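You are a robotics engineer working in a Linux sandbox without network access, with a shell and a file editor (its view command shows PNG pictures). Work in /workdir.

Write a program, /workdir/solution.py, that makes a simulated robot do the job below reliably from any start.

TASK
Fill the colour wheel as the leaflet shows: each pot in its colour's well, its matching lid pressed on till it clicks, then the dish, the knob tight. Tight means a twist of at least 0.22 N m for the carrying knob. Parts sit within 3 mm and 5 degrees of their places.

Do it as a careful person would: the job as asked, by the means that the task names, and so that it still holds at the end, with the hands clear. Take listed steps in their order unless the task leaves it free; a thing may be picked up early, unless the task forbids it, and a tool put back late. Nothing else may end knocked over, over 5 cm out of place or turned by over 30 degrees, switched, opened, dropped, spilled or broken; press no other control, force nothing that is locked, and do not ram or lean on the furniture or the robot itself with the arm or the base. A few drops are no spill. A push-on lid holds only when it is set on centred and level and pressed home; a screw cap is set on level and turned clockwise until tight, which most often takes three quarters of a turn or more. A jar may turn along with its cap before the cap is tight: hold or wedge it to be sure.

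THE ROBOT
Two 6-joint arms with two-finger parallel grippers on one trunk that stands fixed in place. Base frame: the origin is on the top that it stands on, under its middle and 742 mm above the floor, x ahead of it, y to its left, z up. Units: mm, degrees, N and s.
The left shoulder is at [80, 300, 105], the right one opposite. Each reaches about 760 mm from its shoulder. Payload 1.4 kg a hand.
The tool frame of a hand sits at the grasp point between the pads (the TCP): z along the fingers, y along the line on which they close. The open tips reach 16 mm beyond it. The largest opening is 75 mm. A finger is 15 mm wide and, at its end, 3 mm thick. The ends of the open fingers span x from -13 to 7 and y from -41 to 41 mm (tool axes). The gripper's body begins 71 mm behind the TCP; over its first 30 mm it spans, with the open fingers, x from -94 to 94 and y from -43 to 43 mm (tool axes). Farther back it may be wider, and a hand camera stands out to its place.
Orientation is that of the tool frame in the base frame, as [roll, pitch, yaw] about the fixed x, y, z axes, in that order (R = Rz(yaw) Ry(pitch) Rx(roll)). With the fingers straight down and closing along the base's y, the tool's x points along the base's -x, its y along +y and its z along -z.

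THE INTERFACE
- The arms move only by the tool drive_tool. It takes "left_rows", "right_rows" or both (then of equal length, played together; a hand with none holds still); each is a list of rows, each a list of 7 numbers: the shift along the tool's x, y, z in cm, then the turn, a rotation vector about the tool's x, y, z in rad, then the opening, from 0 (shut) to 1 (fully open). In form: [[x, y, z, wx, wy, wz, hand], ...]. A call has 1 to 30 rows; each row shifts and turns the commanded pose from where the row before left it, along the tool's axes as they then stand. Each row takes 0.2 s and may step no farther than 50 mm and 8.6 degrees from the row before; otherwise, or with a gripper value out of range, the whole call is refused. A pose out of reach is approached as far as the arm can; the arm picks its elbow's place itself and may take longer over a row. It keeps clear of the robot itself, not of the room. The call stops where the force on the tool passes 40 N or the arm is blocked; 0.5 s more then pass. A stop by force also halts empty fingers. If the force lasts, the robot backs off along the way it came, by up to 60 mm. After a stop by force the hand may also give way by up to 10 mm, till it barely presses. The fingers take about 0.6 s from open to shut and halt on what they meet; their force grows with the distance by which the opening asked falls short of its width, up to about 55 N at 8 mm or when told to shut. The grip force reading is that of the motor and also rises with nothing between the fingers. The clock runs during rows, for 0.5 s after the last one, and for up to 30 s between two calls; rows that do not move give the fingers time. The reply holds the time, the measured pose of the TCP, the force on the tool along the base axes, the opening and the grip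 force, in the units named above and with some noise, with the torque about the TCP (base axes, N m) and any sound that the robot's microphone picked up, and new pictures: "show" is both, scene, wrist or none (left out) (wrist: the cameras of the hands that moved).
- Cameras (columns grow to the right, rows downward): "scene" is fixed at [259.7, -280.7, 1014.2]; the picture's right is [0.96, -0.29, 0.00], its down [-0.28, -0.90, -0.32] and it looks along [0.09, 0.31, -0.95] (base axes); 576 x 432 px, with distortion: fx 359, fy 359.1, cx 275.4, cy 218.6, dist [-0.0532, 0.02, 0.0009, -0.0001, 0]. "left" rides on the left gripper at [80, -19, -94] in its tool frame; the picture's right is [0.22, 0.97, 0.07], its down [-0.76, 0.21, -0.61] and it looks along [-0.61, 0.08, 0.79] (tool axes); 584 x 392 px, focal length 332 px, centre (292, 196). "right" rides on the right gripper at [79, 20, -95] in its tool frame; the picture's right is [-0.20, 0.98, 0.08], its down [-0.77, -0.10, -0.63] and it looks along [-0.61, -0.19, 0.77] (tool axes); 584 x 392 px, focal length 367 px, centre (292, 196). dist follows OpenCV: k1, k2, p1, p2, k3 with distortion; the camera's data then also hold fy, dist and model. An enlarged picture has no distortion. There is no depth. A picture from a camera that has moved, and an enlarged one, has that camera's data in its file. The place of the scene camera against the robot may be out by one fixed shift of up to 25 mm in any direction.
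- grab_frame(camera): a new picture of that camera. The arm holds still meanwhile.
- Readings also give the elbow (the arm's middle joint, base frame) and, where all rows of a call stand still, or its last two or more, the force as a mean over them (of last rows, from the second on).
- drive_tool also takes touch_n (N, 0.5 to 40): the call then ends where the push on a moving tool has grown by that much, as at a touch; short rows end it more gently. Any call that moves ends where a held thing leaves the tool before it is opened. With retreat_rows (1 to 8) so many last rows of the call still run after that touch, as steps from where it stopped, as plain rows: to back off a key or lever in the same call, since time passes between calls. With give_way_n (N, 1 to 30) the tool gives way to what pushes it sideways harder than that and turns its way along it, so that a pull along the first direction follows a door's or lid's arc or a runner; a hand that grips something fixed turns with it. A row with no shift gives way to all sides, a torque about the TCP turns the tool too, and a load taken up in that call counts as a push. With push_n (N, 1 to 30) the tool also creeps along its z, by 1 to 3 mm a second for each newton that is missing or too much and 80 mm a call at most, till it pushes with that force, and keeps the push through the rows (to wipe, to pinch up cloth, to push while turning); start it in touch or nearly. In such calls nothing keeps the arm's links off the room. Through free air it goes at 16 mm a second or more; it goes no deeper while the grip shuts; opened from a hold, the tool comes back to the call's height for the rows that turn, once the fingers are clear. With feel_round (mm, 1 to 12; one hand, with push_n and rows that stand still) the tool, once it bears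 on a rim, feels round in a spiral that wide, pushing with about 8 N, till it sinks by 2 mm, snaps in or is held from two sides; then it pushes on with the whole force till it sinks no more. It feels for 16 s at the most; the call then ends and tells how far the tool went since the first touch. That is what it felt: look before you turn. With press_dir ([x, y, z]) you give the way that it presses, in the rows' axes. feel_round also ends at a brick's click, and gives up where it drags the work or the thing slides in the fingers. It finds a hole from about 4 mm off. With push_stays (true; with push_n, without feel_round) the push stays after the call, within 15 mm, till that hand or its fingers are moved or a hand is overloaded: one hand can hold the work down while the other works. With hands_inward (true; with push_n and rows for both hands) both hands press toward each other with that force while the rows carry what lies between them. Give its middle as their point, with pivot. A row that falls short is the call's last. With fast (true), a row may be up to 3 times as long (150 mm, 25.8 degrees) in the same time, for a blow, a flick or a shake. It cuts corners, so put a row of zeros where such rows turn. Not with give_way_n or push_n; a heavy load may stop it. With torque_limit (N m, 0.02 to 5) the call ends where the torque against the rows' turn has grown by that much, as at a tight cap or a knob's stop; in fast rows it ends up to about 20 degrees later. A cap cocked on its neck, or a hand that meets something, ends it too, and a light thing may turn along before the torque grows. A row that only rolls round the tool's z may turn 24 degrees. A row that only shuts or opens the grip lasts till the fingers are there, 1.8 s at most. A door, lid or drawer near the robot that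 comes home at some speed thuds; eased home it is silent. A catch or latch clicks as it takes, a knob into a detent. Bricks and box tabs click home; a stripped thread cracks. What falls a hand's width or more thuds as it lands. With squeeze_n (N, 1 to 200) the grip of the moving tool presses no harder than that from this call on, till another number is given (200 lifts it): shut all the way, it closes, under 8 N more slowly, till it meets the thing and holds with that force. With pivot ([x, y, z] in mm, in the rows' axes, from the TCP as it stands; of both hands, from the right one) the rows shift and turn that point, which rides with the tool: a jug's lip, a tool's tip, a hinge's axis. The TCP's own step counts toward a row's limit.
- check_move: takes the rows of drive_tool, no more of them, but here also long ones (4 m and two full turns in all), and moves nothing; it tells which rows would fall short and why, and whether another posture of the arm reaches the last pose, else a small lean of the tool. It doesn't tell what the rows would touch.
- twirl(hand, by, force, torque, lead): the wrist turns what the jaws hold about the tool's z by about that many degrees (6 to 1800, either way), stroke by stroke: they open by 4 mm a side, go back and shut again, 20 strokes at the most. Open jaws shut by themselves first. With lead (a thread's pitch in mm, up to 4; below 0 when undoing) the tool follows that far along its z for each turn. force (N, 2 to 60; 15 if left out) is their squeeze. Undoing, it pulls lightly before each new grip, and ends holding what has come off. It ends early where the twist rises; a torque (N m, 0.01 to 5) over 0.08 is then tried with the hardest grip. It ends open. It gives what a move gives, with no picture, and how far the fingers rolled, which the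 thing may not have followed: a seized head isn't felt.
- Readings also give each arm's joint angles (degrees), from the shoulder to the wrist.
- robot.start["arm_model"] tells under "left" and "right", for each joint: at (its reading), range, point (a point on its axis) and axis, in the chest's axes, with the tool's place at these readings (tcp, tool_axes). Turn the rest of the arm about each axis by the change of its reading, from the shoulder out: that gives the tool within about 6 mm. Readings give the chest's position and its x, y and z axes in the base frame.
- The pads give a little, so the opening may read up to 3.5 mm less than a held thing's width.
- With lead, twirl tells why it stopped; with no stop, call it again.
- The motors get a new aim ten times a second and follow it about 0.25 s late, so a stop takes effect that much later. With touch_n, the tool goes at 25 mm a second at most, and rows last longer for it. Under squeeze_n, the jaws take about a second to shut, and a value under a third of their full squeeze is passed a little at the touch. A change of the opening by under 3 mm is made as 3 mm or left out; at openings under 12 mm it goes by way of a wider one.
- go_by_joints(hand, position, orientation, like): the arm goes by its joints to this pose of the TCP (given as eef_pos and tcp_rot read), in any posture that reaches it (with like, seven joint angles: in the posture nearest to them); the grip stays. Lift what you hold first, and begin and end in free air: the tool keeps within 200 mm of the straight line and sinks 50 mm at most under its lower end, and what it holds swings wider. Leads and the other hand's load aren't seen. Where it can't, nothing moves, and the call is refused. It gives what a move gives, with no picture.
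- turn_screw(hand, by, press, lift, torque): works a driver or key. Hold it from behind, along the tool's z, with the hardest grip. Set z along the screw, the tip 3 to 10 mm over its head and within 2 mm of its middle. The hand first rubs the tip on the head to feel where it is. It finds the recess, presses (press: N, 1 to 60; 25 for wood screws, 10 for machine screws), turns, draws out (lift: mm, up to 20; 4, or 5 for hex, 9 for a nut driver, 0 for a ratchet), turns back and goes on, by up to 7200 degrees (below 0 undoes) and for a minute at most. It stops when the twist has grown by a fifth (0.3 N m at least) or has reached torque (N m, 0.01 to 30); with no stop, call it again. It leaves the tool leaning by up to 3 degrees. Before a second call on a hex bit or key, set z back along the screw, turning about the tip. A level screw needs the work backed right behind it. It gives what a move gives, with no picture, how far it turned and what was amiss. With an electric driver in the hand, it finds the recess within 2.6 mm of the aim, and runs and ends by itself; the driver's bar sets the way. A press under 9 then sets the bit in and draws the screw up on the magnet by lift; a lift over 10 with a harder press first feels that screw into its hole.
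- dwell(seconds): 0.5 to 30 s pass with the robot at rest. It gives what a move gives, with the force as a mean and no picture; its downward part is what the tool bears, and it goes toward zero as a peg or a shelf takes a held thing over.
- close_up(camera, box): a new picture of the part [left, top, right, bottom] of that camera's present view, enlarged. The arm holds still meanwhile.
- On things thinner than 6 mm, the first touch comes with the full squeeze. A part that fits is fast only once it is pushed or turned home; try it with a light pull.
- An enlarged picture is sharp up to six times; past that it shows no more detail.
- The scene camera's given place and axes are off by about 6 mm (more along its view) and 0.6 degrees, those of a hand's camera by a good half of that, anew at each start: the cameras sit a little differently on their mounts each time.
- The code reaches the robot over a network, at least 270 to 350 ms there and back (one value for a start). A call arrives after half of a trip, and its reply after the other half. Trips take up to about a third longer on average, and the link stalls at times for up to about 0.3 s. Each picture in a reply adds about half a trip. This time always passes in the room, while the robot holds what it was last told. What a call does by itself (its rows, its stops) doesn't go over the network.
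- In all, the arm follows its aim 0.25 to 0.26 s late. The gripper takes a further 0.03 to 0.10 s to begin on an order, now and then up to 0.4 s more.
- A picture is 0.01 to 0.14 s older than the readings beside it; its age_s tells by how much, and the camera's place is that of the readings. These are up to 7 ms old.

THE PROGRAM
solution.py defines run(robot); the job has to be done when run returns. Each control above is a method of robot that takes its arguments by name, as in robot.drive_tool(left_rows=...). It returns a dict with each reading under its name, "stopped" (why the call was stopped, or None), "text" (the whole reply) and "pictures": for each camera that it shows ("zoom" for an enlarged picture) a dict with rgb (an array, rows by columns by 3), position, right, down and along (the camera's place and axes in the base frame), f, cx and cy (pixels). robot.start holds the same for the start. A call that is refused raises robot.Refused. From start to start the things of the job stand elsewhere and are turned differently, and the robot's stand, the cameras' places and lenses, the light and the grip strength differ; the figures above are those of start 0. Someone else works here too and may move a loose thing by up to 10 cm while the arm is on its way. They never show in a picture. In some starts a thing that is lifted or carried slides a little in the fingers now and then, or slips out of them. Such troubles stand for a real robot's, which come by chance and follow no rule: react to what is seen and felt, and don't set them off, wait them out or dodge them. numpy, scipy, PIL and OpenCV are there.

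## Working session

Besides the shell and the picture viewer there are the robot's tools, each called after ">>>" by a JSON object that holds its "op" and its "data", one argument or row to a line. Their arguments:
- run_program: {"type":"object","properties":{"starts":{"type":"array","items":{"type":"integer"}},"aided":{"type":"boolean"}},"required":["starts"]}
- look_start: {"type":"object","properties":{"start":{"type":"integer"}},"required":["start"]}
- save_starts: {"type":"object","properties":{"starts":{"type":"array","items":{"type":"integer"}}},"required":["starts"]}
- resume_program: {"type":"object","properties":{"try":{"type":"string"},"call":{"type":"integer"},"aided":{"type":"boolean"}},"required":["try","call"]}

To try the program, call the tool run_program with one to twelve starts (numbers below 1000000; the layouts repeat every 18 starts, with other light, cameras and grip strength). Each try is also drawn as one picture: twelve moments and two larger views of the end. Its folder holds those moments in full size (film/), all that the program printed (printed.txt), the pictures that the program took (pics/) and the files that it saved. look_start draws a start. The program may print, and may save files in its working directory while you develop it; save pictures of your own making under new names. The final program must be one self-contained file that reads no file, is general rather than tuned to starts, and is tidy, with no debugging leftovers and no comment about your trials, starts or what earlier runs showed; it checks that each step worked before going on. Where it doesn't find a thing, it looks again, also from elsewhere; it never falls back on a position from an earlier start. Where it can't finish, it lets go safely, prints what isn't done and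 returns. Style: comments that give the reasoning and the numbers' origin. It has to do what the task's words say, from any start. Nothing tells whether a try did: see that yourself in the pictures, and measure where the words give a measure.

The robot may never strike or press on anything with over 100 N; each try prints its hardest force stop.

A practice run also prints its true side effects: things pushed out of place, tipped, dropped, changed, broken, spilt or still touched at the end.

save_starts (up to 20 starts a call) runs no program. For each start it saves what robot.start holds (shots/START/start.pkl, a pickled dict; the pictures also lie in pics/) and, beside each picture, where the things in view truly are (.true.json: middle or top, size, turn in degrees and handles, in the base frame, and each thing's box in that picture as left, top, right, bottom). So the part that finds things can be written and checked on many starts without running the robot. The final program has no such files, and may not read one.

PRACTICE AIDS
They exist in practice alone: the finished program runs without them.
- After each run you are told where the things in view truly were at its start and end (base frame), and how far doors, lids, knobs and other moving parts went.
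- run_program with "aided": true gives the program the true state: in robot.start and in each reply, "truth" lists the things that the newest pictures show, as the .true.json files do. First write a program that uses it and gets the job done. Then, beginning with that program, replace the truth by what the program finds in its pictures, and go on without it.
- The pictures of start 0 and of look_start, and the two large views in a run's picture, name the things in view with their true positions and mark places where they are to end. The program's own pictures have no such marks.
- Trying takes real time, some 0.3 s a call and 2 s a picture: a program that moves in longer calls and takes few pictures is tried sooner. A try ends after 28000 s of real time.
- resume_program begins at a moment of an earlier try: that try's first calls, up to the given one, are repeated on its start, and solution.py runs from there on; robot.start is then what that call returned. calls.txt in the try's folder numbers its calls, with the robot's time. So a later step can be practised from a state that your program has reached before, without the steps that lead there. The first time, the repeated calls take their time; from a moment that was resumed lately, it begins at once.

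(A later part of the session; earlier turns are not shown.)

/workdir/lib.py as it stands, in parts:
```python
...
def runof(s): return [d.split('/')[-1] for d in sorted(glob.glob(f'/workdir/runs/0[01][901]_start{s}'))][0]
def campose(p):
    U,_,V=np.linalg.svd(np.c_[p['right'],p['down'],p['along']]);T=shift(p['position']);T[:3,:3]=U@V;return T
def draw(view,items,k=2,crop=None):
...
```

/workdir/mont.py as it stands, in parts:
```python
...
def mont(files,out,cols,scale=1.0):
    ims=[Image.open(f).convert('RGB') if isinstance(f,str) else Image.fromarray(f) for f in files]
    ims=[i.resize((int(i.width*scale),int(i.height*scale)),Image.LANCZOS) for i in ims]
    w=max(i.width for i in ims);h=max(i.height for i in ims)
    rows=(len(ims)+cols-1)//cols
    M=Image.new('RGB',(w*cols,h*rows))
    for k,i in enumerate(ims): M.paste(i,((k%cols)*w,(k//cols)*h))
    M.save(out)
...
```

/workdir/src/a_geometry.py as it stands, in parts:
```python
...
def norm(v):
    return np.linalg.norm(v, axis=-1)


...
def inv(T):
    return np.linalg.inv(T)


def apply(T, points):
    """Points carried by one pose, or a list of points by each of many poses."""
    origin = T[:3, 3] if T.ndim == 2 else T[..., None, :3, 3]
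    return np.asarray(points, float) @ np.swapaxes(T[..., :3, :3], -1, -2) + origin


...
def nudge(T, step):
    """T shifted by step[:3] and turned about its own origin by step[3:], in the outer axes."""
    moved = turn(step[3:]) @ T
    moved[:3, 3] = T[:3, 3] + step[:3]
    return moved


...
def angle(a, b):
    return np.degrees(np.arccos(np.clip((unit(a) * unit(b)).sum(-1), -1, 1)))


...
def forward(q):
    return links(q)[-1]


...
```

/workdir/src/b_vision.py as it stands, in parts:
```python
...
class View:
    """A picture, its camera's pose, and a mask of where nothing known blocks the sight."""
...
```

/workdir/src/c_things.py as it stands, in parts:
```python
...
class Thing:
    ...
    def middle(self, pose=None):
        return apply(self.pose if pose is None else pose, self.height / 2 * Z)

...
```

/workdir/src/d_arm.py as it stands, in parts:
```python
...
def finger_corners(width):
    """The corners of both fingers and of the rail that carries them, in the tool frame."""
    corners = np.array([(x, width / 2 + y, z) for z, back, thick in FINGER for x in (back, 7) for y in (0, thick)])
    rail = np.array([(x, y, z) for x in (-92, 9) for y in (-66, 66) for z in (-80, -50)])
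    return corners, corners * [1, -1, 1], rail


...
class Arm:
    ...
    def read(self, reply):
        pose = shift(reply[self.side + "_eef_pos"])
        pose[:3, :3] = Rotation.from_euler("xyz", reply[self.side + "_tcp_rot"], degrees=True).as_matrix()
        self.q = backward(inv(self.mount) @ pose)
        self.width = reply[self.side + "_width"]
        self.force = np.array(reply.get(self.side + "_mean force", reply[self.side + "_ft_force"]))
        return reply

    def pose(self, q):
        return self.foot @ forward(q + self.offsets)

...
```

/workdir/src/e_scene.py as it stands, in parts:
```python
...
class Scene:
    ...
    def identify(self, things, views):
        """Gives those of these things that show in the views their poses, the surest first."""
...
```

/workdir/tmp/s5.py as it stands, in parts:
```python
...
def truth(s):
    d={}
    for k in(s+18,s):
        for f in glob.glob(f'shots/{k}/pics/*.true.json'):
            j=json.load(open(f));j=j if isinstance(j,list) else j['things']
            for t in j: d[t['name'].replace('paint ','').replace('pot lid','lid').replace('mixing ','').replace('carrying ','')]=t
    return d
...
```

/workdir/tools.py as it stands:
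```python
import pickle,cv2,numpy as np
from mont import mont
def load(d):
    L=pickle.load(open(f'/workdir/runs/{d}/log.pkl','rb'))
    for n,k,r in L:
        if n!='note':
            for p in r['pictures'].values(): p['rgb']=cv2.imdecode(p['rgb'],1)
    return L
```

```bash
cd /workdir && cat src/d_arm.py src/e_scene.py src/dev.py lib.py py
```

```text
# ---------------------------------------------------------------------------
# An arm. Its readings are degrees and millimetres out, so it carries its own corrections,
# which Scene.calibrate finds from pictures of the wheel.
# ---------------------------------------------------------------------------

WIDEST = 75.0
# Friction holds each joint this many degrees behind its command.
STICTION = np.array([0.07, 0.18, 0.15, 0.5, 0.5, 0.55])
# Folded back over its own foot, out of the other arm's way.
PARKED = np.array([0.0, -25, 100, 78, 0, 0])
# A finger is a wedge with its front edge at x = 7: (z, x of the back edge, thickness).
FINGER = np.array([(16, -2, 3), (8, -13, 4.5), (-2, -23, 6.5), (-13, -33, 10), (-26, -48, 15), (-36, -63, 20), (-48, -92, 26)])
# The point of the pads that goes on a thing's axis: 4.5 short of the tip, mid-wedge.
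PAD = np.array([0, 0, 11.5])


def finger_corners(width):
    """The corners of both fingers and of the rail that carries them, in the tool frame."""
    corners = np.array([(x, width / 2 + y, z) for z, back, thick in FINGER for x in (back, 7) for y in (0, thick)])
    rail = np.array([(x, y, z) for x in (-92, 9) for y in (-66, 66) for z in (-80, -50)])
    return corners, corners * [1, -1, 1], rail


def hand_balls(width, camera):
    """Balls (x, y, z, radius) that fill the hand. Those far from the tips have 4 mm to spare."""
    balls = [(x, side * (width + thick) / 2, z - 1.5, thick / 2)
             for (z, back, thick), count in zip(FINGER, (2, 3, 4, 4, 4, 4, 5))
             for x in np.linspace(back + thick / 2, 7 - thick / 2, count) for side in (-1, 1)]
    balls += [(x, y, -69, 21) for x in (-80, -55, -30, -5) for y in (-31, 0, 31)]
    balls += [(-44, 0, -110, 38), (-44, 0, -166, 52), (-78, 0, -94, 24)]
    housing = apply(camera, -12 * Z)
    balls += [(*housing, 24), (45, housing[1], -113, 16), (15, housing[1], -116, 16)]
    return np.array(balls)


def camera_pose(picture):
    pose = shift(picture["position"])
    pose[:3, :3] = Rotation.from_matrix(np.c_[picture["right"], picture["down"], picture["along"]]).as_matrix()
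    return pose


class Arm:
    def __init__(self, robot, side):
        self.robot, self.side = robot, side
        self.mount = shift([*robot.start["arm_model"][side]["point"][0][:2], 0])
        self.foot = self.mount
        self.offsets = np.zeros(6)
        self.lag = np.zeros(6)
        self.balance = np.ones(3)
        self.opening = WIDEST
        self.load = self.hold = None  # the held thing and its pose in the tool frame
        self.read(robot.start)
        self.camera = self.bracket = inv(self.tool) @ camera_pose(robot.start["pictures"][side])

    def read(self, reply):
        pose = shift(reply[self.side + "_eef_pos"])
        pose[:3, :3] = Rotation.from_euler("xyz", reply[self.side + "_tcp_rot"], degrees=True).as_matrix()
        self.q = backward(inv(self.mount) @ pose)
        self.width = reply[self.side + "_width"]
        self.force = np.array(reply.get(self.side + "_mean force", reply[self.side + "_ft_force"]))
        return reply

    def pose(self, q):
        return self.foot @ forward(q + self.offsets)

    def posture(self, pose):
        return backward(inv(self.foot) @ pose) - self.offsets

    @property
    def tool(self):
        return self.pose(self.q)

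    def balls(self, q, width=None):
        """Centres and radii of balls that fill the hand, the wrist and the elbow."""
        _, elbow, wrist, _, tool = (self.foot @ link for link in links(q + self.offsets))
        hand = hand_balls(self.width if width is None else width, self.camera)
        joints = [elbow[..., None, :3, 3] * (1 - k) + wrist[..., None, :3, 3] * k for k in (0, 0.35, 0.7, 1)]
        return np.concatenate([apply(tool, hand[:, :3]), *joints], -2), np.r_[hand[:, 3], [50] * 4]

    def view(self, picture):
        view = View(picture, self.tool @ self.camera, self.balance)
        view = view.behind([apply(self.tool, corners) for corners in finger_corners(self.width)], 6)
        view.arm, view.q = self, self.q
        return view

    def look(self):
        return self.view(self.read(self.robot.grab_frame(camera=self.side))["pictures"][self.side])

    def play(self, postures, **options):
        """Drives through these postures, one a row. Gives the last reply."""
        aims, before = [self.q + self.lag], self.q
        for q in postures:
            # Leading each joint by its friction makes a long move end within about 2 mm.
            self.lag = np.clip(self.lag + 0.1 * (q - before), -STICTION, STICTION)
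            aims.append(q + self.lag)
            before = q
        poses = forward(aims)
        rows = [np.r_[step[:3, 3] / 10, np.radians(turn_vector(step)), self.opening / WIDEST].tolist()
                for step in inv(poses[:-1]) @ poses[1:]]
        for first in range(0, len(rows), 30):
            reply = self.read(self.robot.drive_tool(**{self.side + "_rows": rows[first:first + 30]}, **options))
            if reply["stopped"]:
                note("   stopped", reply["stopped"][:110])
                break
        return reply

    def line(self, *poses, pace=8.0, rest=0, **options):
        """Goes straight through these poses, by pace mm a row, and rests for some rows."""
        path = []
        for start, end in zip((self.tool, *poses), poses):
            step = gap(start, end)
            count = int(max(norm(step[:3]) / pace, norm(step[3:]) / 4)) + 1
            path += [nudge(start, step * (k + 1) / count) for k in range(count)]
        postures = self.posture(np.array(path + path[-1:] * rest))
        if leeway(postures).min() < min(-2.5, leeway(self.q) - 0.5):
            raise Trouble("a pose is out of reach")
        return self.play(postures, **options)

    def shift_by(self, step, **options):
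        """A fine move by the three big joints alone, since the wrist sticks most."""
        slopes = 10 * (self.pose(self.q + 0.1 * np.eye(6)[:3])[:, :3, 3] - self.tool[:3, 3])
        turns = np.linalg.solve(slopes @ slopes.T + 0.05 * np.eye(3), slopes @ step)
        return self.play([self.q + np.r_[turns, 0, 0, 0] * share for share in (0.5, 1, 1)], **options)

    def settle(self, point, within):
        for _ in range(4):
            if norm(point - self.tool[:3, 3]) > within:
                self.shift_by(0.85 * (point - self.tool[:3, 3]))

    def fingers(self, opening, **options):
        self.opening = min(opening, WIDEST)
        return self.play([self.q] * 2, **options)


# ---------------------------------------------------------------------------
# The scene. Its origin is where the wheel first stands, on top of the mat.
# ---------------------------------------------------------------------------

TABLE = -11.3  # the mat's thickness


def box_distance(beyond):
    """Signed distance to a box, from how far a point lies beyond each pair of its sides."""
    return norm(np.maximum(beyond, 0)) + np.minimum(beyond.max(-1), 0)


def cylinder_distance(points, radius, low, high):
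    heights = points[..., 2]
    return box_distance(np.stack([np.hypot(points[..., 0], points[..., 1]) - radius, np.maximum(low - heights, heights - high)], -1))


def convincing(met, seen):
    """The share of an outline that met edges, marked down where little of it was in sight."""
    return met / (seen + 12)


class Scene:
    def __init__(self, arms):
        self.arms = arms
        self.wheel = wheel = Wheel("wheel")
        self.pots = [Pot(f"{colour} pot", tint, wheel, well + Wheel.WELL_FLOOR * Z)
                     for colour, tint, well in zip(COLOURS, TINTS, Wheel.WELLS)]
        self.lids = [Lid(f"{colour} lid", pot.tint, pot, 31 * Z) for colour, pot in zip(COLOURS, self.pots)]
        self.dish = Dish("dish", WHITE, wheel, Wheel.COLLAR * Z)
        self.knob = Knob("knob", BROWN - 0.45 * WHITE, wheel, (Wheel.COLLAR + 23.4) * Z)
        self.parts = [*self.pots, *self.lids, self.dish, self.knob]
        self.sightings = []
        self.mat = np.eye(4)
        self.mat_half = np.array([180.0, 370])
        self.wall = 400.0

    def standing_about(self, but=()):
        return [thing for thing in (self.wheel, *self.parts) if thing.pose is not None and thing not in but]

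    def unblocked(self, view, thing, pose):
        """The view with whatever stands between the camera and this thing masked out."""
        if thing is self.wheel:
            return view.behind(thing.bodies(pose)[1:] + [body for other in self.standing_about([thing]) for body in other.bodies()])
        distance = norm(thing.middle(pose) - view.eye)
        bodies = [body for other in self.standing_about([thing]) for body in other.bodies()
                  if norm(body.mean(0) - view.eye) < distance]
        disc, *post = self.wheel.bodies()
        if norm((pose - self.wheel.pose)[:2, 3]) < self.wheel.radius:
            bodies = [body for body in bodies if not np.array_equal(body, disc)]
        return view.behind(bodies, 2)

    # --- Calibration ---

    def sight_wheel(self, view, extent, turns=(0,)):
        """The wheel's pose as this view has it, sought within extent of the known one, or None."""
        pose = self.wheel.spot(view, self.wheel.pose, extent, turns)
        pose, met, seen = fit(self.wheel.outline, [self.unblocked(view, self.wheel, pose)], pose, [20] * 3 + [5] * 3, 10)
        return pose if met > 100 and convincing(met, seen) > 0.6 else None

    def add_sighting(self, view, pose):
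        outline = self.wheel.outline(view.eye)[::2]
        at, pixels, normal, found = self.unblocked(view, self.wheel, pose).find(outline, pose, 0.8)
        good = found & (norm(pixels - view.pixels(apply(pose, at))) < 1)
        self.sightings.append((view, at[good] / self.wheel.scale, pixels[good], normal[good]))

    def calibrate(self, stand):
        """Fits the joints' offsets, the feet, the cameras' seats and the kit's size to the sightings.

        stand is a first guess at the robot's base frame.
        """
        arm_doubt = np.r_[0.1, [2.5] * 5, [6] * 3, [1.5] * 3, [2.5] * 3, [0.35] * 3]
        doubt = np.r_[0.03, [40] * 3, 1, 1, 8, arm_doubt, arm_doubt]

        def misses(guess):
            values = guess * doubt
            for thing in (self.wheel, *self.parts):
                thing.scale = 1 + values[0]
            for arm, (offsets, foot, camera) in zip(self.arms, values[7:].reshape(2, 3, 6)):
                arm.offsets, arm.camera = offsets, nudge(arm.bracket, camera)
                arm.foot = nudge(nudge(stand, values[1:7]) @ arm.mount, foot)
                views = [sighting[0] for sighting in self.sightings if sighting[0].arm is arm]
                for view, tool in zip(views, arm.pose(np.array([view.q for view in views] + [arm.q]))):
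                    view.pose = tool @ arm.camera
            # A picture's edges share the joints' play, so each counts as if it were 8 px out.
            return np.concatenate([guess] + [((view.pixels(at * self.wheel.scale) - pixels) * normal).sum(1) / 8
                                             for view, at, pixels, normal in self.sightings])

        left = misses(least_squares(misses, 0 * doubt, ftol=1e-4).x)
        return 8 * left[len(doubt):].std()

    def learn_colours(self):
        """Takes each camera's colour cast from the wheel's white middle, and the hues from its sectors."""
        def colour(views, points):
            points = (points + Wheel.FACE * Z) * self.wheel.scale
            views = [self.unblocked(view, self.wheel, self.wheel.pose) for view in views]
            return np.median(np.concatenate([sample(view.rgb, view.pixels(points)[None])[0][view.sees(points)] for view in views]), 0)

        views = [sighting[0] for sighting in self.sightings]
        for arm in self.arms:
            own = [view for view in views if view.arm is arm]
            white = colour(own, 21 * AROUND)
            arm.balance = white.mean() / white
            for view in own:
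                view.rgb *= arm.balance
        for pot, lid, well in zip(self.pots, self.lids, Wheel.WELLS):
            pot.tint = lid.tint = unit(chroma(colour(views, 0.6 * well + 6 * AROUND)))

    # --- The mat and the wall ---

    def measure_room(self, views):
        """Finds the mat's sides, where dark turns to light, and the foot of the wall on the left."""
        views = [view.behind(self.wheel.bodies()) for view in views]
        ranges = np.arange(120, 560, 1.5)

        def steps(yaw, half_length, height):
            """The mean step in log colour across each line that lies square to this heading."""
            points = apply(turn(Z, yaw), plan_grid(ranges, np.arange(-half_length, half_length, 8), height))
            total, count = 0, 0
            for view in views:
                pixels = view.pixels(points)
                shade = np.log(sample(view.rgb, pixels) + 10)
                good = (sample(view.clear, pixels) > 0.9) & (norm(points - view.eye) < 480)
                good = good[4:] & good[:-4]
                total = total + (np.clip(shade[4:] - shade[:-4], -0.3, 0.3) * good[..., None]).sum(1)
                count = count + good.sum(1)
            return np.pad(total / (count[:, None] + 10), ((2, 2), (0, 0)))

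        def first_peak(strength, least):
            peaks = (strength == maximum_filter1d(strength, 9)) & (strength > max(least, 0.5 * strength.max()))
            return (ranges[peaks][0], strength[peaks][0]) if peaks.any() else (np.nan, 0)

        def sides(yaw):
            return np.array([first_peak(steps(yaw + 90 * k, (330, 150)[k % 2], 0)[:, 0], 0.06) for k in range(4)])

        yaw = max(np.arange(-16, 17, 2), key=lambda yaw: sides(yaw)[:, 1].sum())
        yaw = max(yaw + np.arange(-1.5, 2, 0.5), key=lambda yaw: sides(yaw)[:, 1].sum())
        far, left, near, right = sides(yaw)[:, 0]
        if np.isnan([far, left, near, right]).any():
            raise Trouble("the mat's edges were not found")
        self.mat = turn(Z, yaw) @ shift([(far - near) / 2, (left - right) / 2, 0])
        self.mat_half = np.array([far + near, left + right]) / 2
        wall, _ = first_peak(abs(steps(yaw + 90, 200, TABLE)).max(1) * (ranges > left + 22), 0.04)
        # A wall that doesn't show is taken to begin right behind the mat.
        self.wall = self.mat_half[1] + np.nan_to_num(wall - left, nan=20)
        note("room", yaw, self.mat[:2, 3], self.mat_half, self.wall, sides(yaw)[:, 1].round(2))

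    def off_mat(self, points):
        return box_distance(abs(apply(inv(self.mat), points)[..., :2]) - self.mat_half)

    # --- Finding loose things ---

    def rests(self, thing, spot):
        """The ways that a thing can rest about this spot, as (pose, spread, handicap)."""
        beyond = self.off_mat(spot)
        outward = unit(np.array([self.off_mat(spot + way) - beyond for way in np.eye(3)]))
        floors = [0.0] * int(beyond < 15) + [TABLE] * int(beyond > thing.radius - 15)
        if norm(spot[:2] - self.wheel.pose[:2, 3]) < self.wheel.radius:
            floors = [Wheel.FACE * thing.scale]

        def posed(height, axis):
            return standing(np.r_[spot[:2], height], axis) @ shift(-thing.height / 2 * Z)

        ways = [(posed(floor + thing.height / 2, Z), [15, 15, 1, 0.5, 0.5, 1], 0) for floor in floors]
        if -12 < beyond < thing.radius + 20:
            # Over the mat's edge it leans by 17 to 29 degrees, with its rim on the table.
            ways.append((posed(TABLE + 0.37 * thing.radius + 0.46 * thing.height, Z + 0.4 * outward), [15, 15, 2, 5, 5, 1], 0.02))
        if isinstance(thing, (Pot, Knob)):
            ways += [(posed(floor + thing.radius, axis), [15, 15, 2, 4, 4, 30], 0.06) for floor in floors for axis in AROUND[::6]]
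        return ways

    def readings(self, thing, views, spot):
        """Fits of each way to rest at this spot, as (merit, pose)."""
        about = shift(spot * [1, 1, 0])
        views = [self.unblocked(view, thing, about) for view in views if view.sees(spot + thing.radius * AROUND).mean() > 0.5]
        views = sorted(views, key=lambda view: norm(view.eye - spot))[:3]
        for pose, spread, handicap in self.rests(thing, spot) if views else ():
            pose, met, seen = fit(thing.outline, views, pose, spread, 12)
            yield convincing(met, seen) - handicap, pose

    def spots(self, thing, views):
        """The likeliest places of a thing, from a plan of where the pictures show its colour."""
        far, side = self.mat_half + 30
        grid = apply(self.mat, plan_grid(np.arange(-far - 200, far, 4), np.arange(-side - 60, side + 60, 4), 14))
        total, count = 0, 0.3
        for view in views:
            view = view.behind(self.wheel.bodies())
            pixels = view.pixels(grid)
            steep = np.clip((65 - angle(view.eye - grid, Z)) / 25, 0, 1)
            total = total + steep * sample(thing.likeness(view).astype(np.float32), pixels)
            count = count + steep * sample(view.clear, pixels)
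        plan = total / count
        blobs = cv2.GaussianBlur(plan, (0, 0), thing.radius / 8) - cv2.GaussianBlur(plan, (0, 0), thing.radius / 3)
        peaks = (blobs == cv2.dilate(blobs, np.ones((11, 11)))) & (blobs > 0.08)
        return grid[peaks][np.argsort(-blobs[peaks])[:5]]

    def identify(self, things, views):
        """Gives those of these things that show in the views their poses, the surest first."""
        found = [(merit, pose, thing) for thing in things for spot in self.spots(thing, views)
                 for merit, pose in self.readings(thing, views, spot)]
        for merit, pose, thing in sorted(found, key=lambda reading: -reading[0]):
            taken = any(norm(other.middle() - thing.middle(pose)) < 0.6 * (other.radius + thing.radius)
                        for other in self.standing_about([self.wheel]))
            if merit > 0.45 and thing.pose is None and not taken:
                thing.pose = pose
                thing.merit = merit
        return found



import pickle, traceback, builtins, time
class Log:
    def __init__(s,robot): s.r=robot;s.start=robot.start;s.Refused=robot.Refused;s.log=[];s.n=0;s.add('start',{},robot.start);s.t=0
    def add(s,n,k,r):
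        r=dict(r);r['pictures']={c:{**p,'rgb':cv2.imencode('.png',p['rgb'])[1]} for c,p in r.get('pictures',{}).items()};r['call']=s.n
        s.t=r.get('time_s',getattr(s,'t',0) if 't' in s.__dict__ else 0)
        s.log.append((n,k,r))
    def __getattr__(s,n):
        def f(**k):
            s.n+=1;r=getattr(s.r,n)(**k);s.add(n,k,r);return r
        return f
    def note(s,k,v): s.log.append(('note',k,v))
    def save(s): pickle.dump(s.log,open('log.pkl','wb'))
np.set_printoptions(precision=1,suppress=True,linewidth=200)
_job=run
def note(*a):
    with open('notes.txt','a') as f: print(f'[{LOG.n} {LOG.t:.0f}s]',*[round(float(x),2) if isinstance(x,(float,np.floating)) else x for x in a],file=f)
def keep(k,v): LOG.note(k,v)
def run(robot):
    global LOG
    LOG=Log(robot)
    try: _job(LOG)
    except Exception: note(traceback.format_exc());print('CRASH',traceback.format_exc()[-300:])
    finally: note('cpu',time.process_time());LOG.save()
import sys,glob,pickle,os,time;sys.path[:0]=['/workdir']
from tools import *
for _f in sorted(glob.glob('/workdir/src/[a-z]_*.py')): exec(compile(open(_f).read(),_f,'exec'))
np.set_printoptions(precision=2,suppress=True,linewidth=190)
def note(*a): print(*[round(float(x),2) if isinstance(x,(float,np.floating)) else x for x in a])
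def keep(*a): pass
def runof(s): return [d.split('/')[-1] for d in sorted(glob.glob(f'/workdir/runs/0[01][901]_start{s}'))][0]
def campose(p):
    U,_,V=np.linalg.svd(np.c_[p['right'],p['down'],p['along']]);T=shift(p['position']);T[:3,:3]=U@V;return T
def draw(view,items,k=2,crop=None):
    im=cv2.resize(np.clip(view.rgb*(.75+.25*view.clear[...,None]),0,255).astype('u1'),None,fx=k,fy=k,interpolation=cv2.INTER_CUBIC)
    for it in items:
        if isinstance(it,tuple):
            t,T=it;at,px,n,ok=view.find(t.outline(apply(inv(T),view.eye)),T,.8);P=apply(T,at);ok=ok&(norm(view.pixels(P)-px)<1)
        else: P=it;ok=[2]*len(P)
        for u,o in zip(view.pixels(P),ok): cv2.circle(im,tuple(int(x) for x in np.round(((u+.5)*k-.5)*4)),5,[(255,0,0),(0,255,0),(0,255,255)][int(o)],-1,cv2.LINE_AA,2)
    if crop is not None:
        u=(view.pixels(crop[0])*k).astype(int);r=crop[1];im=np.pad(im,((r,r),(r,r),(0,0)));u=np.clip(u,0,[im.shape[1]-2*r,im.shape[0]-2*r]);im=im[u[1]:u[1]+2*r,u[0]:u[0]+2*r]
    return np.ascontiguousarray(im)
def label(im,s): cv2.putText(im,s,(3,14),0,.5,(255,255,0),1,cv2.LINE_AA);return im
#!/bin/bash
rm -f /workdir/tmp/a.png /workdir/tmp/b.png
OMP_NUM_THREADS=1 OPENBLAS_NUM_THREADS=1 PYTHONPATH=$PYTHONPATH:/workdir exec python3 "$@"
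```

```bash
cd /workdir && cat tmp/s5.py tmp/s9.py exp/e4.py tools.py mont.py; ls runs; ls runs/013_*
```

```text
from lib import *
import json
def truth(s):
    d={}
    for k in(s+18,s):
        for f in glob.glob(f'shots/{k}/pics/*.true.json'):
            j=json.load(open(f));j=j if isinstance(j,list) else j['things']
            for t in j: d[t['name'].replace('paint ','').replace('pot lid','lid').replace('mixing ','').replace('carrying ','')]=t
    return d
class R: pass
def calib(s):
    L=load(runof(s));rb=R();rb.start=L[0][2];arms=[Arm(rb,h) for h in('left','right')];S=Scene(arms);S.wheel.pose=np.eye(4);stand=shift([-430,-30,-6]);first=True;extra=[];t0=time.time()
    for a in arms: a.foot=stand@a.mount
    for a in arms:
        rs=[r for n,k,r in L[1:] if n=='drive_tool' and a.side in r['pictures']]
        for r in rs[:5]:
            a.read(r);v=a.view(r['pictures'][a.side]);T=S.sight_wheel(v,200 if first else 80,range(0,360,5) if first else(0,))
            if T is None: print('miss',a.side);continue
            if first: stand=inv(shift(T[:3,3])@turn(Z,heading(T[:3,0])))@stand
            first=False;S.add_sighting(v,T);e=S.calibrate(stand)
        extra+=[(a,r) for r in rs[5:]]
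    S.learn_colours();V=[x[0] for x in S.sightings];F=[]
    for i,(a,r) in enumerate(extra): a.read(r);(V if i%6<3 else F).append(a.view(r['pictures'][a.side]))
    print(s,'rms',round(e,2),'scale',round(S.wheel.scale*150,1),truth(s)['dish']['size'][0],[gap(a.bracket,a.camera)[:3].round(1) for a in arms],[a.balance for a in arms],round(time.time()-t0))
    return S,V,F
if __name__=='__main__':
  for s in map(int,sys.argv[1:]):
    S,V,F=calib(s)
    try: S.measure_room(V)
    except Trouble as e: print(e)
    for a in S.arms: a.robot=None
    pickle.dump((S,V,F),open(f'tmp/c{s}.pkl','wb'))
from lib import *
outs=[]
for s in (0,4,7,12):
    S,V,F=pickle.load(open(f'tmp/c{s}.pkl','rb'));L=load(runof(s))
    for a in S.arms:
        r=[r for n,k,r in L if n=='close_up' and k['camera']==a.side][0];a.read(r);p=r['pictures']['zoom'];C=a.camera@inv(a.bracket)@inv(a.mount@forward(a.q))@campose(p);v=View(p,C,1);v.rgb=255*(v.rgb/255)**.55
        c=finger_corners(a.width)
        for k in(1,0): outs.append(draw(v,[c[k]],3,(np.array([0,(1-2*k)*40,9]),150)))
mont(outs,'tmp/a.png',6)
def read_pose(r,h):
    T=shift(r[h+'_eef_pos']);T[:3,:3]=Rotation.from_euler('xyz',r[h+'_tcp_rot'],degrees=True).as_matrix();return T
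def campose(p):
    U,_,V=np.linalg.svd(np.c_[p['right'],p['down'],p['along']]);T=shift(p['position']);T[:3,:3]=U@V;return T
def proj(p,P):
    y=apply(inv(campose(p)),P);return y[...,:2]/y[...,2:]*p['f']+[p['cx'],p['cy']]
class A:
    def __init__(s,robot,h):
        s.r=robot;s.h=h;s.foot=shift([60,300 if h=='left' else -300,0]);s.q=backward(inv(s.foot)@read_pose(robot.start,h));s.g=1
        s.X=inv(read_pose(robot.start,h))@campose(robot.start['pictures'][h])
    def go(s,q,**kw):
        q=np.array(q,float);n=int(max((abs(q-s.q)*[2,2,1.5,1,1,1]).sum()/10,abs(q-s.q)[[0,4,5]].sum()/6+abs((q-s.q)[1:4].sum())/7,2))+1
        Q=s.q+(q-s.q)*((1-np.cos(np.linspace(0,np.pi,n+1)))/2*.5+.5*np.linspace(0,1,n+1))[:,None];T=forward(np.r_[Q,[q],[q]]);D=inv(T[:-1])@T[1:]
        rows=[[*map(float,d[:3,3]/10),*map(float,np.radians(turn_vector(d))),s.g] for d in D];s.q=q
        for i in range(0,len(rows),30): r=s.r.drive_tool(**{s.h+'_rows':rows[i:i+30]},**(kw if i+30>=len(rows) else {}))
        e=gap(s.foot@forward(q),read_pose(r,s.h));note(s.h,q,(s.foot@forward(q))[:3,3],e,r['stopped'],[l for l in r['text'].split('\n') if 'reach' in l])
        return r
    def view(s,P,yaw,pitch,dist):
        az=heading(P-s.foot[:3,3])
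        for extra in range(0,60,3):
            R=turn(Z,az)@turn(Y,-extra)@turn(Z,yaw)@turn(Y,-pitch)@DOWN
            T=shift(P-apply(R@s.X,unit(np.array([0,-.17,1]))*dist))@R;q=backward(inv(s.foot)@T)
            if leeway(q)>0: return s.go(q,show='wrist')
        note('no view')
def zoom(robot,cam,p,P):
    u=proj(p,P);h,w=p['rgb'].shape[:2];a=np.clip(u.min(0),0,[w-9,h-9]);b=np.clip(u.max(0),9,[w,h])
    return robot.close_up(camera=cam,box=[int(x) for x in (*a,*b)])
HUES=np.array([352,22,47,115,172,228,275,328.])
def findwheel(p):
    xs=np.arange(150,800,4.);ys=np.arange(-300,400,4.);a,b=np.meshgrid(xs,ys);u=proj(p,np.stack([a,b,0*a+35],-1)).astype('f4')
    h=cv2.cvtColor(cv2.remap(p['rgb'],u[...,0],u[...,1],1).astype('f4')/255,cv2.COLOR_RGB2HSV);H=(np.clip((h[...,1:2]-.25)/.2,0,1)*spoke(h[...,0])[...,:2]).astype('f4')
    a,b=np.meshgrid(*[np.arange(-108,109,4.)]*2);best=(0,)
    for yaw in range(-30,30,3):
        t=(yaw-np.degrees(np.arctan2(b,a)));k=np.round(t/45).astype(int);r=np.hypot(a,b);d=np.radians(t-45*k)
        m=(r>25)&(r<107)&(np.hypot(r*np.cos(d)-81,r*np.sin(d))>21);T=m[...,None]*spoke(HUES[k%8])[...,:2];T-=m[...,None]*T[m].mean(0)
        S=cv2.matchTemplate(H,T.astype('f4'),cv2.TM_CCORR)/m.sum();j,i=np.unravel_index(S.argmax(),S.shape);best=max(best,(S.max(),xs[i+27],ys[j+27],yaw))
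    return shift([best[1],best[2],35])@turn(Z,best[3])
def run(robot):
    arms=[A(robot,h) for h in('left','right')];sc=robot.start['pictures']['scene'];PARK=[0,-48,95,75,0,0]
    for a in arms: a.go(a.q+[0,-12,0,0,0,0]);a.go(PARK)
    p=zoom(robot,'scene',sc,[[x,y,10] for x in(100,750) for y in(-500,560)])['pictures']['zoom'];W=findwheel(p);note(W)
    zoom(robot,'scene',sc,apply(W,spoke(np.arange(0,360,30))*135))
    for sg in(1,-1): zoom(robot,'scene',sc,apply(W,[[x,y*sg,-15] for x in(-240,220) for y in(0,460)]))
    for a,sg in zip(arms,(1,-1)):
        P=W[:3,3]
        for v in((0,5,270),(80*sg,-15,250),(35*sg,25,250),(-35*sg,25,250),(-80*sg,-15,250)): a.view(P,*v)
        a.view(apply(W,[-190,sg*90,-25]),0,0,270)
        a.view(apply(W,[-150,sg*300,-25]),0,-10,270)
        a.view(apply(W,[70,sg*270,-25]),0,10,290)
        if FING:
            a.view(apply(W,[260,0,60]),0,35,260)
            for g in(1,.4):
                a.g=g;r=a.go(a.q,show='wrist');T=read_pose(r,a.h)
                zoom(robot,a.h,r['pictures'][a.h],apply(T,[[5,y,z] for y in(-48,48) for z in(30,-20)]))
            a.g=1
        a.go(PARK)
FING=True
import pickle,cv2,numpy as np
from mont import mont
def load(d):
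    L=pickle.load(open(f'/workdir/runs/{d}/log.pkl','rb'))
    for n,k,r in L:
        if n!='note':
            for p in r['pictures'].values(): p['rgb']=cv2.imdecode(p['rgb'],1)
    return L
import sys
from PIL import Image
def mont(files,out,cols,scale=1.0):
    ims=[Image.open(f).convert('RGB') if isinstance(f,str) else Image.fromarray(f) for f in files]
    ims=[i.resize((int(i.width*scale),int(i.height*scale)),Image.LANCZOS) for i in ims]
    w=max(i.width for i in ims);h=max(i.height for i in ims)
    rows=(len(ims)+cols-1)//cols
    M=Image.new('RGB',(w*cols,h*rows))
    for k,i in enumerate(ims): M.paste(i,((k%cols)*w,(k//cols)*h))
    M.save(out)
if __name__=='__main__':
    mont(sys.argv[4:],sys.argv[1],int(sys.argv[2]),float(sys.argv[3]))
002_start1
003_start15
004_start10
006_start10
006_start28
007_start28
007_start35
008_start28
008_start35
009_start4
009_start5
010_start0
010_start1
010_start2
010_start3
010_start6
010_start7
010_start8
010_start9
011_start10
011_start11
011_start12
011_start13
011_start14
011_start15
011_start16
011_start17
012_start16
013_start10
calls.txt
film
film.png
log.pkl
notes.txt
pics
printed.txt
solution.py
```

View /workdir/start0/pics/000_scene.png

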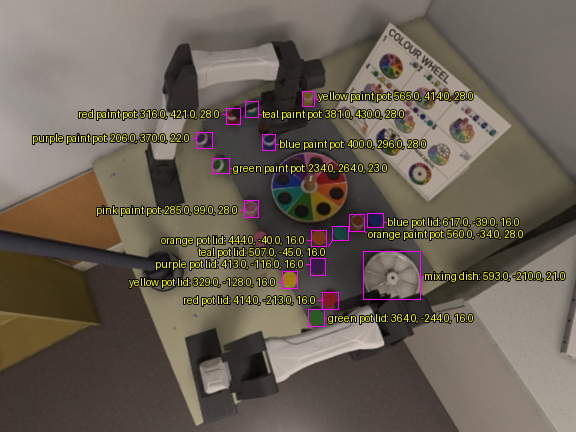

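```bash
cd /workdir && cat > tmp/s9.py <<'E'
from lib import *
outs=[]
for s in (0,4,7):
    S,V,F=pickle.load(open(f'tmp/c{s}.pkl','rb'));L=load(runof(s))
    for a in S.arms:
        i=[i for i,(n,k,r) in enumerate(L) if n=='close_up' and k['camera']==a.side][0];a.read(L[i-1][2]);p=L[i][2]['pictures']['zoom'];C=a.camera@inv(a.bracket)@inv(a.mount@forward(a.q))@campose(p);v=View(p,C,1);v.rgb=255*(v.rgb/255)**.55
        c=finger_corners(a.width)
        for k in(1,0): outs.append(draw(v,[c[k]],3,(np.array([0,(1-2*k)*40,9]),120)))
mont(outs,'tmp/a.png',4)
E
./py tmp/s9.py
cat > tmp/s10.py <<'E'
from lib import *
sys.path.append('tmp');from s5 import truth
for s in map(int,sys.argv[1:]):
    S,V,F=pickle.load(open(f'tmp/c{s}.pkl','rb'));t0=time.time();S.identify(S.parts,V);d=truth(s)
    if s==0: print(d['red pot'],[k for k in d if 'heel' in k])
    A=np.array([t.middle() for t in S.parts if t.pose is not None and t.name in d]);B=np.array([d[t.name]['centre'] for t in S.parts if t.pose is not None and t.name in d])
    x=least_squares(lambda x:(apply(nudge(np.eye(4),np.r_[x[:3],0,0,x[3]]),A)-B).ravel(),np.r_[np.median(B-A,0),0],loss='soft_l1').x;W=nudge(np.eye(4),np.r_[x[:3],0,0,x[3]])
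    o=[]
    for t in S.parts:
        if t.pose is None: o.append(f'{t.name} NONE {apply(inv(W),d[t.name]["centre"]).round() if t.name in d else ""}')
        elif t.name in d:
            e=apply(W,t.middle())-d[t.name]['centre'];ti=angle(t.pose[:3,2],Z)
            if norm(e)>7 or abs(ti-d[t.name].get('tilt',0))>6 or t.merit<.55: o.append(f'{t.name} {e.round()} tilt {ti:.0f}/{d[t.name].get("tilt",0)} m{t.merit:.2f}')
    print(s,round(time.time()-t0),'s',o)
E
./py tmp/s10.py 0 1 2 3 4 5 6 7 8 > tmp/o1 2>&1 & OMP_NUM_THREADS=1 PYTHONPATH=$PYTHONPATH:/workdir python3 tmp/s10.py 9 10 11 12 13 15 16 17 > tmp/o2 2>&1; wait; cat tmp/o1 tmp/o2; ./py tmp/s9.py
```

```text
{'name': 'red paint pot', 'centre': [316.0, 421.0, 28.0], 'size': [40.0, 40.0, 37.0], 'yaw': 111.0, 'tilt': 0, 'foot_top_z': [10.0, 47.0], 'box': [537, 0, 584, 53]} ['wheel base']
0 20 s ['orange pot [-0. -1.  2.] tilt 1/0 m0.45', 'yellow pot [ 1.  6. -0.] tilt 1/0 m0.48', 'green pot [-10.   4.   0.] tilt 13/29 m0.47', 'teal pot [1. 2. 1.] tilt 0/0 m0.47', 'yellow lid NONE [-185. -207.    7.]', 'green lid [-1. -1. -1.] tilt 0/0 m0.48', 'teal lid NONE [   6. -161.    7.]', 'blue lid NONE [ 115. -177.    7.]', 'dish NONE [  57. -340.   12.]', 'knob NONE [-22. 247.  14.]']
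1 24 s ['red pot [5. 3. 0.] tilt 0/0 m0.46', 'yellow pot NONE [  5. 263.  18.]', 'green pot NONE [ 156. -174.   18.]', 'teal pot [0. 3. 3.] tilt 0/0 m0.52', 'blue pot NONE [-92. 173.  18.]', 'purple pot NONE [ 67. 316.  18.]', 'green lid [ 1. -0.  0.] tilt 0/0 m0.48', 'teal lid [-0. -3. -2.] tilt 0/0 m0.47', 'blue lid [ 0. -0.  2.] tilt 0/0 m0.54', 'purple lid [-2. -0. -1.] tilt 0/0 m0.52']
2 20 s ['orange pot [-0. -2. -0.] tilt 1/0 m0.45', 'green pot [-2. -3. -0.] tilt 0/0 m0.49', 'blue pot NONE [ 46. 335.  17.]', 'purple pot [ 4. -2. -1.] tilt 0/0 m0.51', 'red lid NONE [ -86. -312.    5.]', 'green lid [ 0.  0. -1.] tilt 0/0 m0.52', 'teal lid NONE [-200. -258.   -0.]', 'blue lid NONE [ -90. -392.    5.]', 'purple lid [-1.  3.  2.] tilt 28/17 m0.46']
3 21 s ['red pot [-0. 10.  6.] tilt 0/0 m0.50', 'orange pot [-6. 17.  2.] tilt 1/0 m0.77', 'yellow pot NONE [-178.  114.   19.]', 'green pot NONE [-216.  251.   12.]', 'teal pot [15. 13. -2.] tilt 1/0 m0.58', 'blue pot NONE [ 27. 357.  19.]', 'purple pot [ 0.  9. -1.] tilt 0/0 m0.48', 'yellow lid [-1. -0. -1.] tilt 10/0 m0.57', 'teal lid NONE [  -7. -164.    7.]', 'blue lid [-3. -1. -1.] tilt 0/0 m0.51', 'purple lid NONE [-189.  -24.    7.]', 'pink lid [-2.  2. -1.] tilt 0/0 m0.46', 'dish [ 1. -1.  3.] tilt 1/0 m0.54', 'knob NONE ']
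4 20 s ['green pot NONE [-201.  214.   12.]', 'pink pot [ 3.  2. -1.] tilt 0/0 m0.51', 'dish NONE [ 105. -254.   12.]']
5 20 s ['red pot NONE [-122.  359.   19.]', 'orange pot [ 1. -1. -2.] tilt 91/90 m0.49', 'green pot NONE [ 28. 303.  19.]', 'teal pot NONE [ 28. 359.  19.]', 'blue pot [ 2.  7. -0.] tilt 0/0 m0.50', 'pink pot NONE [-58. 191.  19.]', 'orange lid NONE [-159. -393.    3.]', 'yellow lid NONE [-157. -270.    7.]', 'green lid [-2.  0. -0.] tilt 0/0 m0.49', 'teal lid [ 0. -2.  0.] tilt 0/0 m0.54', 'blue lid NONE [  87. -345.    7.]', 'purple lid NONE [   4. -313.    7.]', 'dish [-2. -1.  1.] tilt 2/0 m0.46']
6 18 s ['pink pot [-1.  1.  0.] tilt 0/0 m0.46', 'orange lid NONE [-164. -386.    3.]', 'yellow lid NONE [ -63. -348.    6.]', 'teal lid [-1. -3. -2.] tilt 0/0 m0.54', 'purple lid NONE [-150. -266.    6.]', 'dish NONE [ 101. -293.   11.]']
7 19 s ['red pot NONE [-130.  332.   17.]', 'orange pot NONE [-205.  124.   11.]', 'green lid [ 1. -2. -2.] tilt 0/0 m0.50', 'dish NONE [  60. -334.   11.]']
8 17 s ['red pot NONE [-111.  326.   18.]', 'yellow pot [-3.  2.  3.] tilt 1/0 m0.45', 'green pot [ 1.  1. -1.] tilt 1/0 m0.52', 'teal pot [-48.  15.   1.] tilt 0/0 m0.46', 'blue pot NONE [-176.  131.   18.]', 'purple pot [ 7. -0. -1.] tilt 0/0 m0.49', 'dish NONE [  25. -325.   11.]']
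9 22 s ['red pot NONE [-169.  195.   17.]', 'orange pot NONE [-203.  276.   11.]', 'green pot NONE [135. 218.  17.]', 'blue pot NONE [ -19. -275.   17.]', 'purple pot NONE [ -3. 387.  11.]', 'green lid [-3. -2.  2.] tilt 0/0 m0.52', 'teal lid NONE [-180. -237.    5.]', 'blue lid NONE [-180.   45.    5.]', 'purple lid [ 3. -2.  3.] tilt 0/0 m0.49', 'pink lid [ 2.  0. -1.] tilt 0/0 m0.49', 'dish NONE [  89. -340.   10.]', 'knob NONE ']
10 21 s ['red pot [-1. -2.  2.] tilt 1/0 m0.50', 'yellow pot NONE [119. 291.  16.]', 'green pot [12. -3.  1.] tilt 0/0 m0.50', 'teal pot NONE [127. 219.  16.]', 'blue pot NONE ', 'purple pot [ 2.  4. -6.] tilt 0/0 m0.56', 'pink pot NONE [ 66. 291.  16.]', 'red lid [ 7. -5.  0.] tilt 0/0 m0.48', 'orange lid NONE ', 'green lid [-0. -3. -5.] tilt 0/24 m0.76', 'purple lid NONE [-169.  -16.    5.]', 'pink lid [7. 1. 4.] tilt 0/0 m0.48', 'knob NONE [-12. 319.  12.]']
11 21 s ['red pot [8. 1. 0.] tilt 1/0 m0.46', 'yellow pot [ 3. -1.  1.] tilt 1/0 m0.51', 'green pot NONE [-198.  212.    8.]', 'teal pot NONE [ 45. 310.  19.]', 'blue pot [-1.  5. -1.] tilt 0/0 m0.47', 'purple pot [-3.  0.  5.] tilt 0/0 m0.49', 'pink pot NONE [-125.  311.   19.]', 'red lid [ 1. -4.  1.] tilt 0/0 m0.47', 'orange lid NONE [-184. -373.    3.]', 'yellow lid NONE [ -42. -334.    8.]', 'teal lid [-2.  0. -0.] tilt 27/27 m0.49', 'dish NONE [  95. -329.   13.]', 'knob NONE ']
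12 21 s ['orange pot [ 0. -0.  0.] tilt 1/0 m0.51', 'teal pot NONE [ 58. 174.  17.]', 'purple pot NONE [148. 260.  17.]', 'pink pot [-1.  0.  1.] tilt 0/0 m0.55', 'green lid [ 0. -2. -2.] tilt 0/0 m0.47', 'teal lid [2. 3. 2.] tilt 0/0 m0.51', 'purple lid [-0. -1. -1.] tilt 0/0 m0.53', 'dish [3. 1. 1.] tilt 1/0 m0.49', 'knob NONE ']
13 20 s ['red pot [-1.  1.  0.] tilt 0/0 m0.46', 'green pot NONE [-12. 379.  18.]', 'purple pot NONE [ 82. 320.  18.]', 'red lid NONE [-152. -214.    5.]', 'yellow lid NONE [ -99. -393.    1.]', 'green lid [ 3. -1. -7.] tilt 0/23 m0.79', 'teal lid NONE [-147. -378.    5.]', 'blue lid NONE [ -66. -341.    5.]', 'purple lid [ 1. -4. -1.] tilt 0/0 m0.54', 'pink lid NONE ', 'dish [-6.  2.  2.] tilt 1/0 m0.47']
15 19 s ['red pot [7. 3. 0.] tilt 0/0 m0.78', 'green pot NONE [-83. 198.  19.]', 'teal pot NONE [ 16. 229.  19.]', 'blue pot [-2. -1.  5.] tilt 0/0 m0.50', 'purple pot [-3. -2.  4.] tilt 0/0 m0.47', 'pink pot [ 0.  0. -0.] tilt 1/0 m0.51', 'red lid NONE [-152. -298.    7.]', 'orange lid NONE [-154. -130.    7.]', 'yellow lid [ 8. -0. -1.] tilt 0/0 m0.67', 'blue lid NONE [ -44. -251.    7.]']
16 21 s ['orange pot [11. -1. -2.] tilt 0/0 m0.54', 'yellow pot [ 0. -0.  1.] tilt 1/0 m0.51', 'green pot NONE [-196.  340.   11.]', 'purple pot [-1. -1. -1.] tilt 0/0 m0.46', 'pink pot [2. 2. 0.] tilt 1/0 m0.52', 'red lid NONE [-160. -284.    5.]', 'orange lid NONE [-108. -368.    5.]', 'yellow lid NONE [-176.   -6.    5.]', 'teal lid NONE [ -38. -257.    5.]', 'blue lid [ -0. -14.   1.] tilt 0/0 m0.54', 'purple lid NONE [-145. -124.    5.]', 'pink lid NONE [ -91. -147.    5.]', 'dish NONE [  60. -315.   11.]', 'knob NONE ']
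17 19 s ['teal pot [-0.  2. -0.] tilt 0/0 m0.54', 'purple pot NONE [-133.  400.    7.]', 'pink pot NONE [ 67. 151.  19.]', 'red lid NONE [ -99. -271.    7.]', 'orange lid [-1. -0. -0.] tilt 0/0 m0.48', 'yellow lid NONE [ -24. -235.    7.]', 'green lid [ 2. -8. -2.] tilt 0/0 m0.85', 'purple lid NONE [-159. -262.    7.]', 'dish NONE [ 105. -322.   12.]', 'knob NONE [-180.  313.   14.]']
```

View /workdir/tmp/a.png

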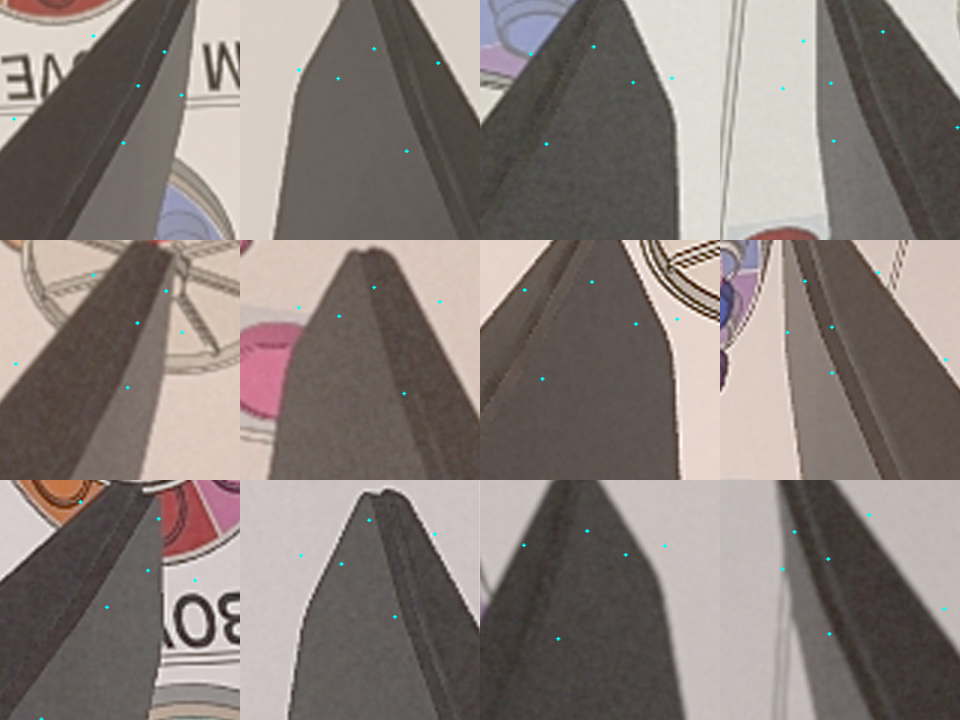

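```bash
cd /workdir && cat > tmp/s11.py <<'E'
from lib import *
outs=[]
for s in (0,4,7,12,15):
    S,V,F=pickle.load(open(f'tmp/c{s}.pkl','rb'))
    for a in S.arms:
        m=np.max([v.rgb.max(-1) for v in V if v.arm is a],0)
        outs.append(np.repeat(np.clip(m,0,255).astype('u1')[150:,:,None],3,2))
mont(outs,'tmp/a.png',2)
E
./py tmp/s11.py
```

```text
(no output)
```

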